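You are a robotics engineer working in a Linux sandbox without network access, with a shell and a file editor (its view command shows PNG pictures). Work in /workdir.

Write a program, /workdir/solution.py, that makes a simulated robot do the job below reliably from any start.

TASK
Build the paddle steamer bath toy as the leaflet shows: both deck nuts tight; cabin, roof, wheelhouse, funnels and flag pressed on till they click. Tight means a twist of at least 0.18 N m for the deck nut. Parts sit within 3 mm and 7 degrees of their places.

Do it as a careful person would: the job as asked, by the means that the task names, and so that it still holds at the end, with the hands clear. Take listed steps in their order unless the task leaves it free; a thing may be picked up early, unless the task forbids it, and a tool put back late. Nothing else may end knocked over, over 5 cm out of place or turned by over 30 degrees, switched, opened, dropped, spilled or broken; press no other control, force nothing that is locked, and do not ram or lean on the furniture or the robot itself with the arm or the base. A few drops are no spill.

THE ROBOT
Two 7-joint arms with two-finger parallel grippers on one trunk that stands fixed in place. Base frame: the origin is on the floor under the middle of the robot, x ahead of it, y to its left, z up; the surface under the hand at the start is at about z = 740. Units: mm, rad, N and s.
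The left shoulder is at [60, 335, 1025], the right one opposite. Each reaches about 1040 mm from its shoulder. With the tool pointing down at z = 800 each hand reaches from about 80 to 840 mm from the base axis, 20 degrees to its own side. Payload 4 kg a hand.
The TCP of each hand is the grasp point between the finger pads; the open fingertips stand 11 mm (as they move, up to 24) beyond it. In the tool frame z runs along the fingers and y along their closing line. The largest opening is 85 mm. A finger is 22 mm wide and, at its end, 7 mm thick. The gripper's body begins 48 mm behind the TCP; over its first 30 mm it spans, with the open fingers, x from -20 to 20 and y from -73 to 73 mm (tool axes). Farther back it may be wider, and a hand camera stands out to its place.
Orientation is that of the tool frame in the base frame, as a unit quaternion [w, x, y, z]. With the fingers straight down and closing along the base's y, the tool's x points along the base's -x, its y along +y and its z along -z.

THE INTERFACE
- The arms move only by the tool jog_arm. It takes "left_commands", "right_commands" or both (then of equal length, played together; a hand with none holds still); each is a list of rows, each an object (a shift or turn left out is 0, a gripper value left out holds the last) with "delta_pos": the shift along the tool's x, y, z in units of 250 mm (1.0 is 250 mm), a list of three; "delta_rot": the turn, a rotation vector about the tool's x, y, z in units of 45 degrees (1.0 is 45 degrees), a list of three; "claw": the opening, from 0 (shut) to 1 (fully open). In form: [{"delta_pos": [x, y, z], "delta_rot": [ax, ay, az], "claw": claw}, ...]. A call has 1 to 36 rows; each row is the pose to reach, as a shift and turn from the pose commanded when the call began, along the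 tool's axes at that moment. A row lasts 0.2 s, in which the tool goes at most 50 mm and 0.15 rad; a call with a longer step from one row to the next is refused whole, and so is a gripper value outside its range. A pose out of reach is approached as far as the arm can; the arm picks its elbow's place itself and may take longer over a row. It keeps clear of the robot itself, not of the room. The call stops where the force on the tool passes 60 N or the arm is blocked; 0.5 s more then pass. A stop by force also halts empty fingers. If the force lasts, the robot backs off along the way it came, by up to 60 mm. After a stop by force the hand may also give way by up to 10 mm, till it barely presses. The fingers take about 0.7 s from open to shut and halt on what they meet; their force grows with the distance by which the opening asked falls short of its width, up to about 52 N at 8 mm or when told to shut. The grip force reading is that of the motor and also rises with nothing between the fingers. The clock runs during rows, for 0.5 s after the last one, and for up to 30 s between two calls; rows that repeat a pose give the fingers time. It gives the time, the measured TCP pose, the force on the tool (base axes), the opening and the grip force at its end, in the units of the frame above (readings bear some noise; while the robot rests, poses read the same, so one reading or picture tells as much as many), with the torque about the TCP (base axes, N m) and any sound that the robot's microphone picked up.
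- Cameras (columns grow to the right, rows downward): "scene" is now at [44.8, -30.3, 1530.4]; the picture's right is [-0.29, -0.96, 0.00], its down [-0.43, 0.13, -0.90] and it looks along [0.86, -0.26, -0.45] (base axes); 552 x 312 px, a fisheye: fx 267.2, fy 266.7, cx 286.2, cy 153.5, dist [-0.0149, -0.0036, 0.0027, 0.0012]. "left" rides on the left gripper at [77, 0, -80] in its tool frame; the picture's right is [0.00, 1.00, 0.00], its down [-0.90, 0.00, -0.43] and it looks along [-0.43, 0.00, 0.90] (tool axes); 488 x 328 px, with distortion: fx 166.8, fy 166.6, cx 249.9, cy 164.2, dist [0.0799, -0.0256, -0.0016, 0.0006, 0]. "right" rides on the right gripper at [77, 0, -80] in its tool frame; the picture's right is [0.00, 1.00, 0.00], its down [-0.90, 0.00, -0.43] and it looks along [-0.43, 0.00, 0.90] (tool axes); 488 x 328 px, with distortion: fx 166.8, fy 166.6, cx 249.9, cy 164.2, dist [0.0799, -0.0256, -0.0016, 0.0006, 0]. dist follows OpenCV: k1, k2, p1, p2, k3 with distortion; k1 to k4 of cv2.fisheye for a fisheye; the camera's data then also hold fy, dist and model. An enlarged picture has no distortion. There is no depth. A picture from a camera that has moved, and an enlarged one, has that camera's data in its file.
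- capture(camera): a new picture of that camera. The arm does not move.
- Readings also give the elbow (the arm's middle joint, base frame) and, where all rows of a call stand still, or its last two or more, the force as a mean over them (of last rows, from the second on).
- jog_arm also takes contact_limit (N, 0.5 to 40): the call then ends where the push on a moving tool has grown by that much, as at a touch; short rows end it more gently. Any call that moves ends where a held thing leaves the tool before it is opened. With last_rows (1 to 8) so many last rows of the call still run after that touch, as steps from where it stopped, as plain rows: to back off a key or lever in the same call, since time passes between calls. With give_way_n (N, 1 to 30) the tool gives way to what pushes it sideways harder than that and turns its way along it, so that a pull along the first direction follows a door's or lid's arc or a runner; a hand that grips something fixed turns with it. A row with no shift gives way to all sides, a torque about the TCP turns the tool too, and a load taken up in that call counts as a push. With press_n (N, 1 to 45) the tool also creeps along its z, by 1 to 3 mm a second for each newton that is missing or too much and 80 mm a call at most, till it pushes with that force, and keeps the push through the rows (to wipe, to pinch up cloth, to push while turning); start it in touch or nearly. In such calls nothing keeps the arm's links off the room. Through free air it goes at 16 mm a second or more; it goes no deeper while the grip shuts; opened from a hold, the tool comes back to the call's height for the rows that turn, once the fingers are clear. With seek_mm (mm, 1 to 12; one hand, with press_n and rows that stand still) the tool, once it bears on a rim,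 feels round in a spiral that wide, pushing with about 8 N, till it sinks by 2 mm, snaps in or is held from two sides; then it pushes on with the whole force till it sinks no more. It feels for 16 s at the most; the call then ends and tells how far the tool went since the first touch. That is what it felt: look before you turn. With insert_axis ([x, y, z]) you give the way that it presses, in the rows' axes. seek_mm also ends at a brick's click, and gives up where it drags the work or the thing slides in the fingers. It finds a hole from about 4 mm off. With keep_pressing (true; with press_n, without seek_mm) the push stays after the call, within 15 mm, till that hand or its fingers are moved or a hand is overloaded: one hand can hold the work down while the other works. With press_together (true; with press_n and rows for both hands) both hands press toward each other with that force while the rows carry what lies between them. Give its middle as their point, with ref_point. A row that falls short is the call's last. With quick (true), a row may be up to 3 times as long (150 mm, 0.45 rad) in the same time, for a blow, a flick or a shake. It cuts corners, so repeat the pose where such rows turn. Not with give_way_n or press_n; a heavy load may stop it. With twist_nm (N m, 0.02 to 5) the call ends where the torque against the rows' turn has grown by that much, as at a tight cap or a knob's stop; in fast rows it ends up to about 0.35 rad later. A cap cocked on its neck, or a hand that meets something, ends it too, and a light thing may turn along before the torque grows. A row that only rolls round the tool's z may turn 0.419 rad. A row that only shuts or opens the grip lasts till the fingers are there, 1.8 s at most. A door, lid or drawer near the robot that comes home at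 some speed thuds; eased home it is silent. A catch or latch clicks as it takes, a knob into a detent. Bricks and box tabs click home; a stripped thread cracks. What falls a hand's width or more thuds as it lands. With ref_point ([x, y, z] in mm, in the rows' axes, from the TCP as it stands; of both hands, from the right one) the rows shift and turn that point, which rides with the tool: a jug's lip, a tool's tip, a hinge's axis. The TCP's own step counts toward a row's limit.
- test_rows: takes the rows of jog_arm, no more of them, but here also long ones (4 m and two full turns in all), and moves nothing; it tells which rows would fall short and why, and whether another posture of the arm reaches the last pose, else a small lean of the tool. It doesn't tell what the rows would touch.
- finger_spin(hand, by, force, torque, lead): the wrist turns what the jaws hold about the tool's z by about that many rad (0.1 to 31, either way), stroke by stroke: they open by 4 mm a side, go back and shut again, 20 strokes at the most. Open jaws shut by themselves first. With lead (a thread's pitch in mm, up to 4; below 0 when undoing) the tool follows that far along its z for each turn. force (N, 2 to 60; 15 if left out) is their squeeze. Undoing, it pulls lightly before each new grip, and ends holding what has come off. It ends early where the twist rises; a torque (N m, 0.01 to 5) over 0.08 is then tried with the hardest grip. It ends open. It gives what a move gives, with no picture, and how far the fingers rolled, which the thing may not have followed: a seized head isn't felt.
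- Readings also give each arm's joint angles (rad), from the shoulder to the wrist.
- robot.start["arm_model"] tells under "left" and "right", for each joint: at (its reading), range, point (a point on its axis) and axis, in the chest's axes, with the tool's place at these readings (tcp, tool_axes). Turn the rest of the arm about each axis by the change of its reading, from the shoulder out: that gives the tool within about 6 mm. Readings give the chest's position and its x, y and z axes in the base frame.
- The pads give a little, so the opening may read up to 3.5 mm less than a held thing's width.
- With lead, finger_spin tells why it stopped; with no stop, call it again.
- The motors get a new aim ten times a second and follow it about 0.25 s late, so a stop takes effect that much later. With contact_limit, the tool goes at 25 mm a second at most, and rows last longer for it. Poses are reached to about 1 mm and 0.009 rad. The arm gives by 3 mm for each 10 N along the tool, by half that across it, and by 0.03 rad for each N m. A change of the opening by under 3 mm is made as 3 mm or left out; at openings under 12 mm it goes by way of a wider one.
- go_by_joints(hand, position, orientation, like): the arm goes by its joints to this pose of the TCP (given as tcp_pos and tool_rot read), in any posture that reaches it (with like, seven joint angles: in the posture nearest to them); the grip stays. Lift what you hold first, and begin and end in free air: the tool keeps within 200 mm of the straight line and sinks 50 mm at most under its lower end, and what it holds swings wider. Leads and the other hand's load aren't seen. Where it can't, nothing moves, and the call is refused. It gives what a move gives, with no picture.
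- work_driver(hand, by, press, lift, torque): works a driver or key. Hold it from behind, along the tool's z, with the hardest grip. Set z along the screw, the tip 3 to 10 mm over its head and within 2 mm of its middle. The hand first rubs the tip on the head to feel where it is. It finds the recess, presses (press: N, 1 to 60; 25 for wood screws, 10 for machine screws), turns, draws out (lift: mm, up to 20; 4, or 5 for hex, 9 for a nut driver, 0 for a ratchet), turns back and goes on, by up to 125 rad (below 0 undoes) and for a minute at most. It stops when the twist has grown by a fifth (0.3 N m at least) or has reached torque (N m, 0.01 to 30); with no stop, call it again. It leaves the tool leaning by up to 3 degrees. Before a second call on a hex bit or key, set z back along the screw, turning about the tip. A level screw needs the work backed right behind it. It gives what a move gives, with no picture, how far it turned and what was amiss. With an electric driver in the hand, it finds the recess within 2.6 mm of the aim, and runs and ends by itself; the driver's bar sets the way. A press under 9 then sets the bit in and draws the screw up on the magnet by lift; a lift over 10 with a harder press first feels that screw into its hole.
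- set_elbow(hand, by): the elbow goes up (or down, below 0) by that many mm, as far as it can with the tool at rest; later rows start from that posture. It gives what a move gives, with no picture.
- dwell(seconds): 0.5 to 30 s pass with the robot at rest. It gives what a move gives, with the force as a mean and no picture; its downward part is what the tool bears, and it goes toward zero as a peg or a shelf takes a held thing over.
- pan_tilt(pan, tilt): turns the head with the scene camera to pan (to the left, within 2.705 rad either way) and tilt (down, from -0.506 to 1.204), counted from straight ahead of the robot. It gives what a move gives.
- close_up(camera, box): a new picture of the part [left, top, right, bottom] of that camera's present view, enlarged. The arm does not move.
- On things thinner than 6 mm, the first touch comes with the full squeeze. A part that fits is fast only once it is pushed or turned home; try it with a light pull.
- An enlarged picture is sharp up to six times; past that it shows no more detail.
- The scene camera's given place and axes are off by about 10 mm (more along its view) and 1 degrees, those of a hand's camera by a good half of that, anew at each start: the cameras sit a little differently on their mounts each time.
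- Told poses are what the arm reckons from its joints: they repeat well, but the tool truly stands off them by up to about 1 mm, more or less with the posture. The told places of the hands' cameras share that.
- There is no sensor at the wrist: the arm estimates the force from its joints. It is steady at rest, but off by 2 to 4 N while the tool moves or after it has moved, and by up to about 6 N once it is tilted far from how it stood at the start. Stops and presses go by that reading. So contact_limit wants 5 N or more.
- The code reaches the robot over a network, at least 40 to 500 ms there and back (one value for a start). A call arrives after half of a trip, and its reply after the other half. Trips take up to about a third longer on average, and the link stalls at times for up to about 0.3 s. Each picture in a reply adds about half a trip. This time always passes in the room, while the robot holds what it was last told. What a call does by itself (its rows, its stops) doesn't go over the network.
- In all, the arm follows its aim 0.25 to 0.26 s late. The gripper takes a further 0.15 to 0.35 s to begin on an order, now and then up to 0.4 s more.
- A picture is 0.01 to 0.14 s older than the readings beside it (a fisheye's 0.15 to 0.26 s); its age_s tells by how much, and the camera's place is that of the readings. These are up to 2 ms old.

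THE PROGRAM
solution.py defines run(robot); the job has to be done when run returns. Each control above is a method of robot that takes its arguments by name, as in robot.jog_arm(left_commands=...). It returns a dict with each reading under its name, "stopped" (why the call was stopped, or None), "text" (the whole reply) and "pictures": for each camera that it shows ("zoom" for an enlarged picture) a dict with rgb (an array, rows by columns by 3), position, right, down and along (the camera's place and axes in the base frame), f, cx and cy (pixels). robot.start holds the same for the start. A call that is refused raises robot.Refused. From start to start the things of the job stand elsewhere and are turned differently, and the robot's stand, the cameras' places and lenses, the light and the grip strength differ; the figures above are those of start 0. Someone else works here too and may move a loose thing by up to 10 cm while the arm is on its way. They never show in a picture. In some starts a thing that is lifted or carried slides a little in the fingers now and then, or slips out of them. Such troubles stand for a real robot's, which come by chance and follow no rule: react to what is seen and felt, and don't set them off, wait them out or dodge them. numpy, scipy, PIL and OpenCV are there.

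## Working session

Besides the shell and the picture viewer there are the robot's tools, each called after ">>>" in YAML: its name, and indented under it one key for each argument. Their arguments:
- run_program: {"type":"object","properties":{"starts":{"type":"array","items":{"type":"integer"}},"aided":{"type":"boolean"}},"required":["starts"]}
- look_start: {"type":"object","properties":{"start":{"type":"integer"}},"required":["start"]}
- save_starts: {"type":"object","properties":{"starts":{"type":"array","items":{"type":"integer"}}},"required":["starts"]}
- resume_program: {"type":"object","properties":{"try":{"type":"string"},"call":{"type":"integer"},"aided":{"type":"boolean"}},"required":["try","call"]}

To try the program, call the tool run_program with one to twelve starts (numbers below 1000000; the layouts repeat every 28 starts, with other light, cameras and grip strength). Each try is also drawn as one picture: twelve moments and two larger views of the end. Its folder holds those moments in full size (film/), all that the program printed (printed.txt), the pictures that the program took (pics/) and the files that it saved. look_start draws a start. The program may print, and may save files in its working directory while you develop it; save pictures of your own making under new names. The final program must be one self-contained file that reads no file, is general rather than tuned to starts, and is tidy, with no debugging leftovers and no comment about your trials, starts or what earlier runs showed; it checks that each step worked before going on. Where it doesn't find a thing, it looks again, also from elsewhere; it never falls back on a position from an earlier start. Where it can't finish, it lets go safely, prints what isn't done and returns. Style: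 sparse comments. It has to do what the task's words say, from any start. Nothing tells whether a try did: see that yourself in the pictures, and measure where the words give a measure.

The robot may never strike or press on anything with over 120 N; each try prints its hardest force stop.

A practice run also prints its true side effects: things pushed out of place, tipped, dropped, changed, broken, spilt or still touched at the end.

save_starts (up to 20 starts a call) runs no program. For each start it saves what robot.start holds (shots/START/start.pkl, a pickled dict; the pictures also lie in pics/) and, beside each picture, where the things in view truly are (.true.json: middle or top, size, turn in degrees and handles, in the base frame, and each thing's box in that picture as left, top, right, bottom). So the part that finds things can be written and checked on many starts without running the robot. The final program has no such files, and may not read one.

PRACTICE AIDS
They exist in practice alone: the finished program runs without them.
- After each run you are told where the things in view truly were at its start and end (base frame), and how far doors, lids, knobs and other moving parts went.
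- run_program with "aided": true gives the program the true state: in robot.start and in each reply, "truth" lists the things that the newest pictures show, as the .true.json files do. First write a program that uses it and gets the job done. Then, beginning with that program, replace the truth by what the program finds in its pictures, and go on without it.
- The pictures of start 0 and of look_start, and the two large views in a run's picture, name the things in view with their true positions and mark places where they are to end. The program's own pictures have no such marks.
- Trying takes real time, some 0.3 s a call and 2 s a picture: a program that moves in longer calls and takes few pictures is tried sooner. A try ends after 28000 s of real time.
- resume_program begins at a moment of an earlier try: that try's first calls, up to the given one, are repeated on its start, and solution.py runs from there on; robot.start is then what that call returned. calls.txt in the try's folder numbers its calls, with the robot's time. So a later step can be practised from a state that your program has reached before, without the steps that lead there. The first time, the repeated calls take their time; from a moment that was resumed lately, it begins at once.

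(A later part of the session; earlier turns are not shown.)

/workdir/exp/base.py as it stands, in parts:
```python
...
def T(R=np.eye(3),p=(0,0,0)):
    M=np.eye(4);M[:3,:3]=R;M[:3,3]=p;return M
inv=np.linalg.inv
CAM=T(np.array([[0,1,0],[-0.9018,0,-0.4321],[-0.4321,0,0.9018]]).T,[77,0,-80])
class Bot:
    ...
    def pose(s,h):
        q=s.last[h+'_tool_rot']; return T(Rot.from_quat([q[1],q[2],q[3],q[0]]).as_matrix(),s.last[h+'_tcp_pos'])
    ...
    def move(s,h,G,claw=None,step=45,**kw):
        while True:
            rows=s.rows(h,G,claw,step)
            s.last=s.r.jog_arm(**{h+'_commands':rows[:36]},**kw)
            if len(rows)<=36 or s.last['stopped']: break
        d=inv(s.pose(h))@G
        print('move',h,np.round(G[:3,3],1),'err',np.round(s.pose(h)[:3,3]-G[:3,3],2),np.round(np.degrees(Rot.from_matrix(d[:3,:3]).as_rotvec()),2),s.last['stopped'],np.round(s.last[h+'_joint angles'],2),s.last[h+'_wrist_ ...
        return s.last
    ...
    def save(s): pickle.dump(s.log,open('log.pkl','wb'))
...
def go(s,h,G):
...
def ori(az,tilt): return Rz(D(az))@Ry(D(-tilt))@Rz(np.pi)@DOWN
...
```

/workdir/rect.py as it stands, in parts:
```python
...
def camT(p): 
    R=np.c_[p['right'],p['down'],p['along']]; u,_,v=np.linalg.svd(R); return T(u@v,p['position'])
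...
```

View /workdir/pics/m.png

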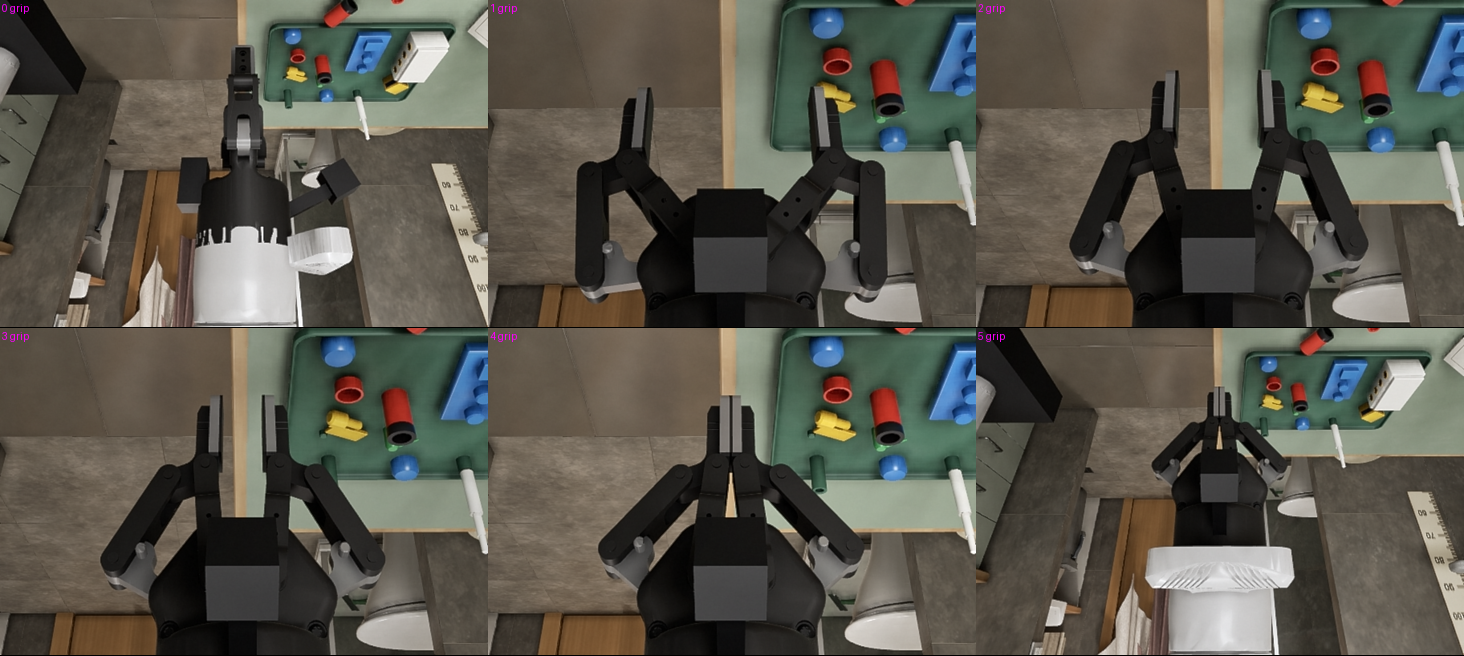

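```bash
cd /workdir; cat exp/base.py > solution.py; cat >> solution.py <<'E'
def run(robot):
    b=Bot(robot)
    h='left'
    def cam(cmd):
        p=robot.close_up(camera=h,box=[204,137,285,191])['pictures']['zoom']
        b.last=robot.dwell(seconds=0.5)
        b.log.append(dict(pic=p,tool=b.pose(h),cmd=np.array(cmd),q=b.last['left_joint angles']))
    G=T(ori(0,0),[740,70,840])
    b.go(h,T(ori(0,0),[700,100,950])); b.move(h,T(ori(0,10),[725,65,840])); c=np.zeros(3); cam(c)
    for d in [(0.3,0,0)]*6+[(-0.3,0,0)]*6+[(0,0.3,0)]*5+[(0,-0.3,0)]*5:
        c+=d; b.last=robot.jog_arm(left_commands=[{'delta_pos':list(np.array(d)/250)}]); cam(c)
    for d in [(0,0,0)]*2+[(0.3,0,0)]*4+[(0,0.3,0)]*4:
        c+=d; b.last=robot.jog_arm(left_commands=[{'delta_pos':[0,0,-10/250]}]*2+[{'delta_pos':list(np.array(d)/250+[0,0,-z/250])} for z in (8,6,4,2,0,0)]); cam(c)
    b.save()
E
cat > an1.py <<'E'
from rect import *
L=pickle.load(open(sys.argv[1]+'/log.pkl','rb'))
g=lambda e:cv2.GaussianBlur(e['pic']['rgb'][...,1].astype('f'),(0,0),1.5)
C0=camT(L[0]['pic']); p0=L[0]['pic']
def cen(e):
    m=np.clip((g(e)-140)/40,0,1); return np.array([(m.sum(0)*np.arange(488)).sum(),(m.sum(1)*np.arange(328)).sum()])/m.sum()
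c0=cen(L[0]); ray=C0[:3,:3]@[(c0[0]-p0['cx'])/p0['f'],(c0[1]-p0['cy'])/p0['f'],1]; d=(795-C0[2,3])/ray[2]; P=np.r_[C0[:3,3]+ray*d,1]
def pr(C,C0=C0):
    v=inv(C)@P; w=inv(C0)@P; return (v[:2]/v[2]-w[:2]/w[2])*d
print(c0,d)
for e in L:
    print('img',np.round((cen(e)-c0)*d/p0['f'],2),'cam',np.round(pr(camT(e['pic'])),2),'tcp',np.round(pr(e['tool']@CAM,L[0]['tool']@CAM),2),'cmd',np.round(pr(L[0]['tool']@T(p=e['cmd'])@CAM,L[0]['tool']@CAM),2),e['q'])
E
```

```text
(no output)
```

>>> run_program:
  starts: [10]

```text
start 10: the program ran to its end; ended at 112 s after 100 calls; force stops 0; side effects: none; picture: runs/009_start10/film.png
truly, at the start (base frame, mm): steamer hull middle [702.0, -10.0, 770.0], turned -92.0 degrees; ballast block middle [572.0, 209.0, 757.0], turned 89.0 degrees; paddle wheel axle middle [731.0, 236.0, 773.0], turned -85.0 degrees; steamer deck middle [676.0, 343.0, 754.0], turned 5.0 degrees; steamer mast middle [725.0, -448.0, 793.0], turned -90.0 degrees; lookout basket middle [591.0, -313.0, 751.0], turned 180.0 degrees; steamer rudder middle [596.0, -378.0, 749.0], turned -117.0 degrees; deck nut middle [665.0, -453.0, 752.0], turned -133.0 degrees; deck nut middle [576.0, -259.0, 752.0], turned -108.0 degrees; steamer cabin middle [788.0, -308.0, 762.0], turned -90.0 degrees; cabin roof middle [705.0, -308.0, 754.0], turned -90.0 degrees; steamer wheelhouse middle [781.0, -395.0, 757.0], turned 147.0 degrees; steamer funnel middle [640.0, -206.0, 751.0], turned 146.0 degrees; steamer funnel middle [635.0, -334.0, 766.0], turned -90.0 degrees; mast flag middle [650.0, -390.0, 755.0], turned 0.0 degrees; green toy tray middle [685.0, -360.0, 760.0], turned -90.0 degrees
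truly, at the end (base frame, mm): steamer hull middle [702.0, -10.0, 770.0], turned -92.0 degrees; ballast block middle [572.0, 209.0, 757.0], turned 89.0 degrees; paddle wheel axle middle [731.0, 236.0, 773.0], turned -85.0 degrees; steamer deck middle [676.0, 343.0, 754.0], turned 5.0 degrees; steamer mast middle [725.0, -448.0, 793.0], turned -90.0 degrees; lookout basket middle [591.0, -313.0, 751.0], turned 180.0 degrees; steamer rudder middle [596.0, -378.0, 749.0], turned -117.0 degrees; deck nut middle [665.0, -453.0, 752.0], turned -133.0 degrees; deck nut middle [576.0, -259.0, 752.0], turned -108.0 degrees; steamer cabin middle [788.0, -308.0, 762.0], turned -90.0 degrees; cabin roof middle [705.0, -308.0, 754.0], turned -90.0 degrees; steamer wheelhouse middle [781.0, -395.0, 757.0], turned 147.0 degrees; steamer funnel middle [640.0, -206.0, 751.0], turned 146.0 degrees; steamer funnel middle [635.0, -334.0, 766.0], turned -90.0 degrees; mast flag middle [650.0, -390.0, 755.0], turned 0.0 degrees; grey toy tray middle [681.0, 292.0, 745.0], turned -85.0 degrees
go left [700. 100. 950.] err [-0.2 -0.1  0.3] [-0.11  0.    0.  ] None [ 0.31  1.06 -0.19  0.42  0.17  1.67 -0.39] [ 0.32  1.06 -0.13  0.42  0.12  1.66 -0.37] 9.2
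move left [725.  65. 840.] err [0.8 0.1 2.5] [ 0.21 -0.1   0.25] None [ 0.36  1.06 -0.14  0.8   0.21  1.13 -0.49] [0.6, -0.4, 0.6]
```

```bash
cd /workdir; python3 an1.py runs/009_start10
```

```text
Traceback (most recent call last):
  File "/workdir/an1.py", line 7, in <module>
    c0=cen(L[0]); ray=C0[:3,:3]@[(c0[0]-p0['cx'])/p0['f'],(c0[1]-p0['cy'])/p0['f'],1]; d=(795-C0[2,3])/ray[2]; P=np.r_[C0[:3,3]+ray*d,1]
  File "/workdir/an1.py", line 6, in cen
    m=np.clip((g(e)-140)/40,0,1); return np.array([(m.sum(0)*np.arange(488)).sum(),(m.sum(1)*np.arange(328)).sum()])/m.sum()
                                                                                    ~~~~~~~~^~~~~~~~~~~~~~~
ValueError: operands could not be broadcast together with shapes (327,) (328,) 
```

```bash
cd /workdir; sed -i 's/np.arange(488)/np.arange(m.shape[1])/; s/np.arange(328)/np.arange(m.shape[0])/' an1.py; python3 an1.py runs/009_start10; ls runs/009_start10/pics | head -12
```

```text
[176.22811732  40.75590368] 137.5250769028435
img [0. 0.] cam [0. 0.] tcp [0. 0.] cmd [0. 0.] [0.358, 1.056, -0.14, 0.806, 0.208, 1.129, -0.494]
img [0.72 0.86] cam [0.05 0.08] tcp [-0.01  0.02] cmd [0.01 0.29] [0.358, 1.056, -0.14, 0.806, 0.208, 1.129, -0.494]
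img [-1.8  -2.72] cam [0.06 0.97] tcp [-0.18  0.9 ] cmd [0.03 0.57] [0.358, 1.059, -0.14, 0.799, 0.208, 1.133, -0.494]
img [ 0.55 -0.36] cam [0.05 0.97] tcp [-0.19  0.91] cmd [0.04 0.86] [0.358, 1.059, -0.14, 0.799, 0.208, 1.133, -0.494]
img [0.89 0.34] cam [0.05 0.98] tcp [-0.19  0.91] cmd [0.05 1.15] [0.358, 1.059, -0.14, 0.799, 0.208, 1.133, -0.494]
img [ 1.03 -0.06] cam [-0.46  1.43] tcp [-0.13  1.76] cmd [0.07 1.43] [0.358, 1.061, -0.14, 0.794, 0.208, 1.136, -0.492]
img [-0.1  -1.81] cam [-0.44  1.56] tcp [-0.13  1.76] cmd [0.08 1.72] [0.358, 1.061, -0.14, 0.794, 0.208, 1.136, -0.492]
img [1.19 0.25] cam [-0.44  1.56] tcp [-0.13  1.76] cmd [0.07 1.43] [0.358, 1.061, -0.14, 0.794, 0.208, 1.136, -0.492]
img [1.28 0.5 ] cam [-0.44  1.54] tcp [-0.13  1.76] cmd [0.05 1.15] [0.358, 1.061, -0.14, 0.794, 0.208, 1.136, -0.492]
img [1.15 1.03] cam [-0.19  0.42] tcp [-0.25  0.65] cmd [0.04 0.86] [0.358, 1.058, -0.14, 0.801, 0.208, 1.133, -0.494]
img [-0.53 -1.7 ] cam [-0.2  0.4] tcp [-0.25  0.65] cmd [0.03 0.57] [0.358, 1.058, -0.14, 0.801, 0.208, 1.133, -0.494]
img [-1.49 -2.4 ] cam [-0.2   0.41] tcp [-0.25  0.65] cmd [0.01 0.29] [0.358, 1.058, -0.14, 0.801, 0.208, 1.133, -0.494]
img [1.1  0.95] cam [-0.2   0.41] tcp [-0.25  0.65] cmd [0. 0.] [0.358, 1.058, -0.14, 0.801, 0.208, 1.133, -0.494]
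img [0.74 0.36] cam [-0.2   0.41] tcp [-0.25  0.65] cmd [-0.3  0. ] [0.358, 1.058, -0.14, 0.801, 0.208, 1.133, -0.494]
img [-0.65 -1.79] cam [-0.2   0.41] tcp [-0.25  0.65] cmd [-0.6  0. ] [0.358, 1.058, -0.14, 0.801, 0.208, 1.133, -0.494]
img [ 0.3  -0.63] cam [-1.08  0.26] tcp [-1.07  0.56] cmd [-0.9  0. ] [0.36, 1.059, -0.138, 0.799, 0.208, 1.133, -0.496]
img [-1.88 -2.68] cam [-1.09  0.26] tcp [-1.08  0.58] cmd [-1.2  0. ] [0.36, 1.059, -0.138, 0.799, 0.208, 1.133, -0.496]
img [-2.31 -2.87] cam [-1.09  0.27] tcp [-1.08  0.58] cmd [-1.5  0. ] [0.36, 1.059, -0.138, 0.799, 0.208, 1.133, -0.496]
img [-0.44 -1.66] cam [-1.09  0.26] tcp [-1.08  0.58] cmd [-1.2  0. ] [0.36, 1.059, -0.138, 0.799, 0.208, 1.133, -0.496]
img [-1.19 -2.26] cam [-1.09  0.27] tcp [-1.08  0.58] cmd [-0.9  0. ] [0.36, 1.059, -0.138, 0.799, 0.208, 1.133, -0.496]
img [1.4  1.18] cam [-1.09  0.26] tcp [-1.08  0.58] cmd [-0.6  0. ] [0.36, 1.059, -0.138, 0.799, 0.208, 1.133, -0.496]
img [ 0.16 -0.82] cam [0.11 0.49] tcp [-0.06  0.77] cmd [-0.3  0. ] [0.36, 1.058, -0.138, 0.801, 0.208, 1.133, -0.494]
img [ 0.54 -0.08] cam [0.12 0.49] tcp [-0.05  0.75] cmd [0. 0.] [0.36, 1.058, -0.138, 0.801, 0.208, 1.133, -0.494]
img [0.26 0.15] cam [-0.05 -0.17] tcp [ 0.01 -0.11] cmd [0. 0.] [0.36, 1.056, -0.138, 0.806, 0.206, 1.129, -0.494]
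img [-0.98 -1.24] cam [-0.05 -0.59] tcp [ 0.02 -0.44] cmd [0. 0.] [0.36, 1.056, -0.136, 0.808, 0.204, 1.129, -0.494]
img [-0.44 -1.32] cam [-0.26  0.15] tcp [-0.2  0.2] cmd [0.01 0.29] [0.36, 1.058, -0.134, 0.805, 0.204, 1.131, -0.492]
img [-2.73 -3.23] cam [-0.39  0.54] tcp [-0.17  0.88] cmd [0.03 0.57] [0.361, 1.058, -0.133, 0.801, 0.202, 1.133, -0.492]
img [-0.59 -1.81] cam [-0.19  0.75] tcp [0.14 1.08] cmd [0.04 0.86] [0.361, 1.059, -0.133, 0.801, 0.201, 1.133, -0.49]
img [0.74 0.23] cam [-0.01  0.72] tcp [0.17 0.92] cmd [0.05 1.15] [0.361, 1.058, -0.131, 0.799, 0.199, 1.133, -0.49]
img [ 0.46 -0.9 ] cam [-0.01  1.23] tcp [0.07 1.33] cmd [-0.24  1.15] [0.361, 1.059, -0.129, 0.798, 0.199, 1.134, -0.489]
img [1.19 0.79] cam [-0.51  1.05] tcp [-0.27  1.2 ] cmd [-0.54  1.15] [0.363, 1.059, -0.127, 0.799, 0.197, 1.133, -0.489]
img [1.89 1.33] cam [-0.59  1.38] tcp [-0.64  1.66] cmd [-0.84  1.15] [0.363, 1.061, -0.127, 0.794, 0.195, 1.134, -0.489]
img [ 0.84 -0.83] cam [-1.06  1.35] tcp [-1.13  1.64] cmd [-1.14  1.15] [0.365, 1.061, -0.126, 0.792, 0.194, 1.136, -0.489]
000_left.json
000_left.png
000_right.json
000_right.png
000_scene.json
000_scene.png
004_zoom.json
004_zoom.png
007_zoom.json
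007_zoom.png
011_zoom.json
011_zoom.png
```

View /workdir/runs/009_start10/pics/003_zoom.png

```text
The path /workdir/runs/009_start10/pics/003_zoom.png does not exist. Please provide a valid path.
```

```bash
cd /workdir; cat > an1.py <<'E'
from rect import *
L=pickle.load(open(sys.argv[1]+'/log.pkl','rb'))
g=lambda e:cv2.GaussianBlur(e['pic']['rgb'][...,1].astype('f'),(0,0),1.5)
C0=camT(L[0]['pic']); p0=L[0]['pic']
n,lab,st,ce=cv2.connectedComponentsWithStats((g(L[0])>150).astype('u1'))
k=min([i for i in range(1,n) if st[i,4]>2000],key=lambda i:np.hypot(*(ce[i]-[244,164]))); c0=ce[k]; print(st[k])
mask=cv2.dilate((lab==k).astype('u1'),np.ones((15,15)))
def cen(e):
    W=np.eye(2,3,dtype='f')
    for s in (21,3): _,W=cv2.findTransformECC(g(e),g(L[0]),W,cv2.MOTION_TRANSLATION,(3,100,1e-6),mask,s)
    return -W[:,2]
ray=C0[:3,:3]@[(c0[0]-p0['cx'])/p0['f'],(c0[1]-p0['cy'])/p0['f'],1]; d=(795-C0[2,3])/ray[2]; P=np.r_[C0[:3,3]+ray*d,1]
def pr(C,C0=C0):
    v=inv(C)@P; w=inv(C0)@P; return (v[:2]/v[2]-w[:2]/w[2])*d
A=np.array([[cen(e)*d/p0['f']*0.88,pr(camT(e['pic'])),pr(e['tool']@CAM,L[0]['tool']@CAM),pr(L[0]['tool']@T(p=e['cmd'])@CAM,L[0]['tool']@CAM)] for e in L])
np.set_printoptions(precision=2,suppress=True,linewidth=200)
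print(A.reshape(-1,8))
for k in (1,2,3): print(k,(A[:,k]-A[:,0]).std(0),(A[23:,k]-A[23:,0]).std(0))
E
python3 an1.py runs/009_start10
```

```text
[    0     0   488   139 29150]Traceback (most recent call last):
  File "/workdir/an1.py", line 15, in <module>
    A=np.array([[cen(e)*d/p0['f']*0.88,pr(camT(e['pic'])),pr(e['tool']@CAM,L[0]['tool']@CAM),pr(L[0]['tool']@T(p=e['cmd'])@CAM,L[0]['tool']@CAM)] for e in L])
                 ~~~^^^
  File "/workdir/an1.py", line 10, in cen
    for s in (21,3): _,W=cv2.findTransformECC(g(e),g(L[0]),W,cv2.MOTION_TRANSLATION,(3,100,1e-6),mask,s)
                         ~~~~~~~~~~~~~~~~~~~~^^^^^^^^^^^^^^^^^^^^^^^^^^^^^^^^^^^^^^^^^^^^^^^^^^^^^^^^^^^
cv2.error: OpenCV(4.12.0) /io/opencv/modules/video/src/ecc.cpp:574: error: (-7:Iterations do not converge) NaN encountered. in function 'findTransformECC'
```

View /workdir/runs/009_start10/pics/004_zoom.png

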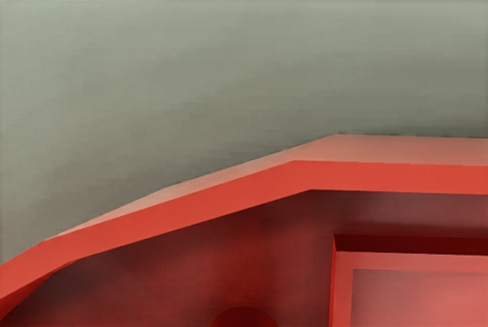

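```bash
cd /workdir; python3 - <<'E'
s=open('an1.py').read()
a=s.index('n,lab'); b=s.index('def cen')
s=s[:a]+"c0=np.array([300,175.]); mask=np.zeros(g(L[0]).shape,'u1'); mask[150:310,100:470]=1\n"+s[b:]
s=s.replace('795','784').replace("[...,1].astype('f')","[...,0].astype('f')")
open('an1.py','w').write(s)
E
python3 an1.py runs/009_start10
```

```text
[[ 0.   -0.    0.    0.    0.    0.    0.    0.  ]
 [-0.02  0.1   0.01  0.07  0.    0.03 -0.    0.27]
 [-0.17  0.94  0.02  0.94 -0.21  0.86 -0.    0.54]
 [-0.18  0.92  0.    0.94 -0.21  0.89 -0.01  0.81]
 [-0.19  0.91  0.    0.95 -0.21  0.89 -0.01  1.08]
 [-0.25  1.42 -0.55  1.34 -0.22  1.67 -0.01  1.34]
 [-0.29  1.44 -0.6   1.41 -0.22  1.67 -0.01  1.61]
 [-0.3   1.44 -0.6   1.41 -0.22  1.67 -0.01  1.34]
 [-0.3   1.42 -0.6   1.4  -0.22  1.67 -0.01  1.08]
 [-0.18  0.58 -0.3   0.32 -0.31  0.59 -0.01  0.81]
 [-0.17  0.59 -0.29  0.33 -0.31  0.59 -0.    0.54]
 [-0.18  0.6  -0.29  0.33 -0.31  0.59 -0.    0.27]
 [-0.18  0.59 -0.29  0.33 -0.31  0.59  0.    0.  ]
 [-0.18  0.59 -0.29  0.33 -0.31  0.59 -0.3   0.  ]
 [-0.17  0.6  -0.29  0.33 -0.31  0.59 -0.6   0.  ]
 [-0.99  0.41 -1.18  0.17 -1.11  0.52 -0.9   0.  ]
 [-0.98  0.39 -1.19  0.17 -1.11  0.55 -1.2   0.  ]
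 [-0.99  0.4  -1.19  0.19 -1.11  0.55 -1.5   0.  ]
 [-0.97  0.39 -1.19  0.17 -1.11  0.55 -1.2   0.  ]
 [-0.98  0.4  -1.19  0.19 -1.11  0.55 -0.9   0.  ]
 [-0.99  0.39 -1.19  0.17 -1.11  0.55 -0.6   0.  ]
 [-0.19  0.59  0.    0.39 -0.11  0.71 -0.3   0.  ]
 [-0.19  0.59  0.02  0.39 -0.11  0.68  0.    0.  ]
 [-0.1   0.06 -0.09 -0.19 -0.   -0.12  0.    0.  ]
 [-0.1  -0.27 -0.08 -0.6  -0.   -0.47  0.    0.  ]
 [-0.24  0.33 -0.28  0.16 -0.2   0.19 -0.    0.27]
 [-0.32  0.69 -0.43  0.52 -0.21  0.84 -0.    0.54]
 [-0.15  0.91 -0.23  0.73  0.09  1.03 -0.01  0.81]
 [-0.14  0.74 -0.14  0.6   0.08  0.82 -0.01  1.08]
 [-0.13  1.16 -0.13  1.12 -0.02  1.23 -0.31  1.08]
 [-0.39  0.98 -0.55  1.02 -0.31  1.15 -0.61  1.08]
 [-0.64  1.44 -0.7   1.28 -0.72  1.57 -0.91  1.08]
 [-1.03  1.33 -1.2   1.22 -1.22  1.54 -1.21  1.08]]
1 [0.15 0.11] [0.07 0.1 ]
2 [0.11 0.12] [0.12 0.15]
3 [0.22 0.27] [0.2  0.21]
```

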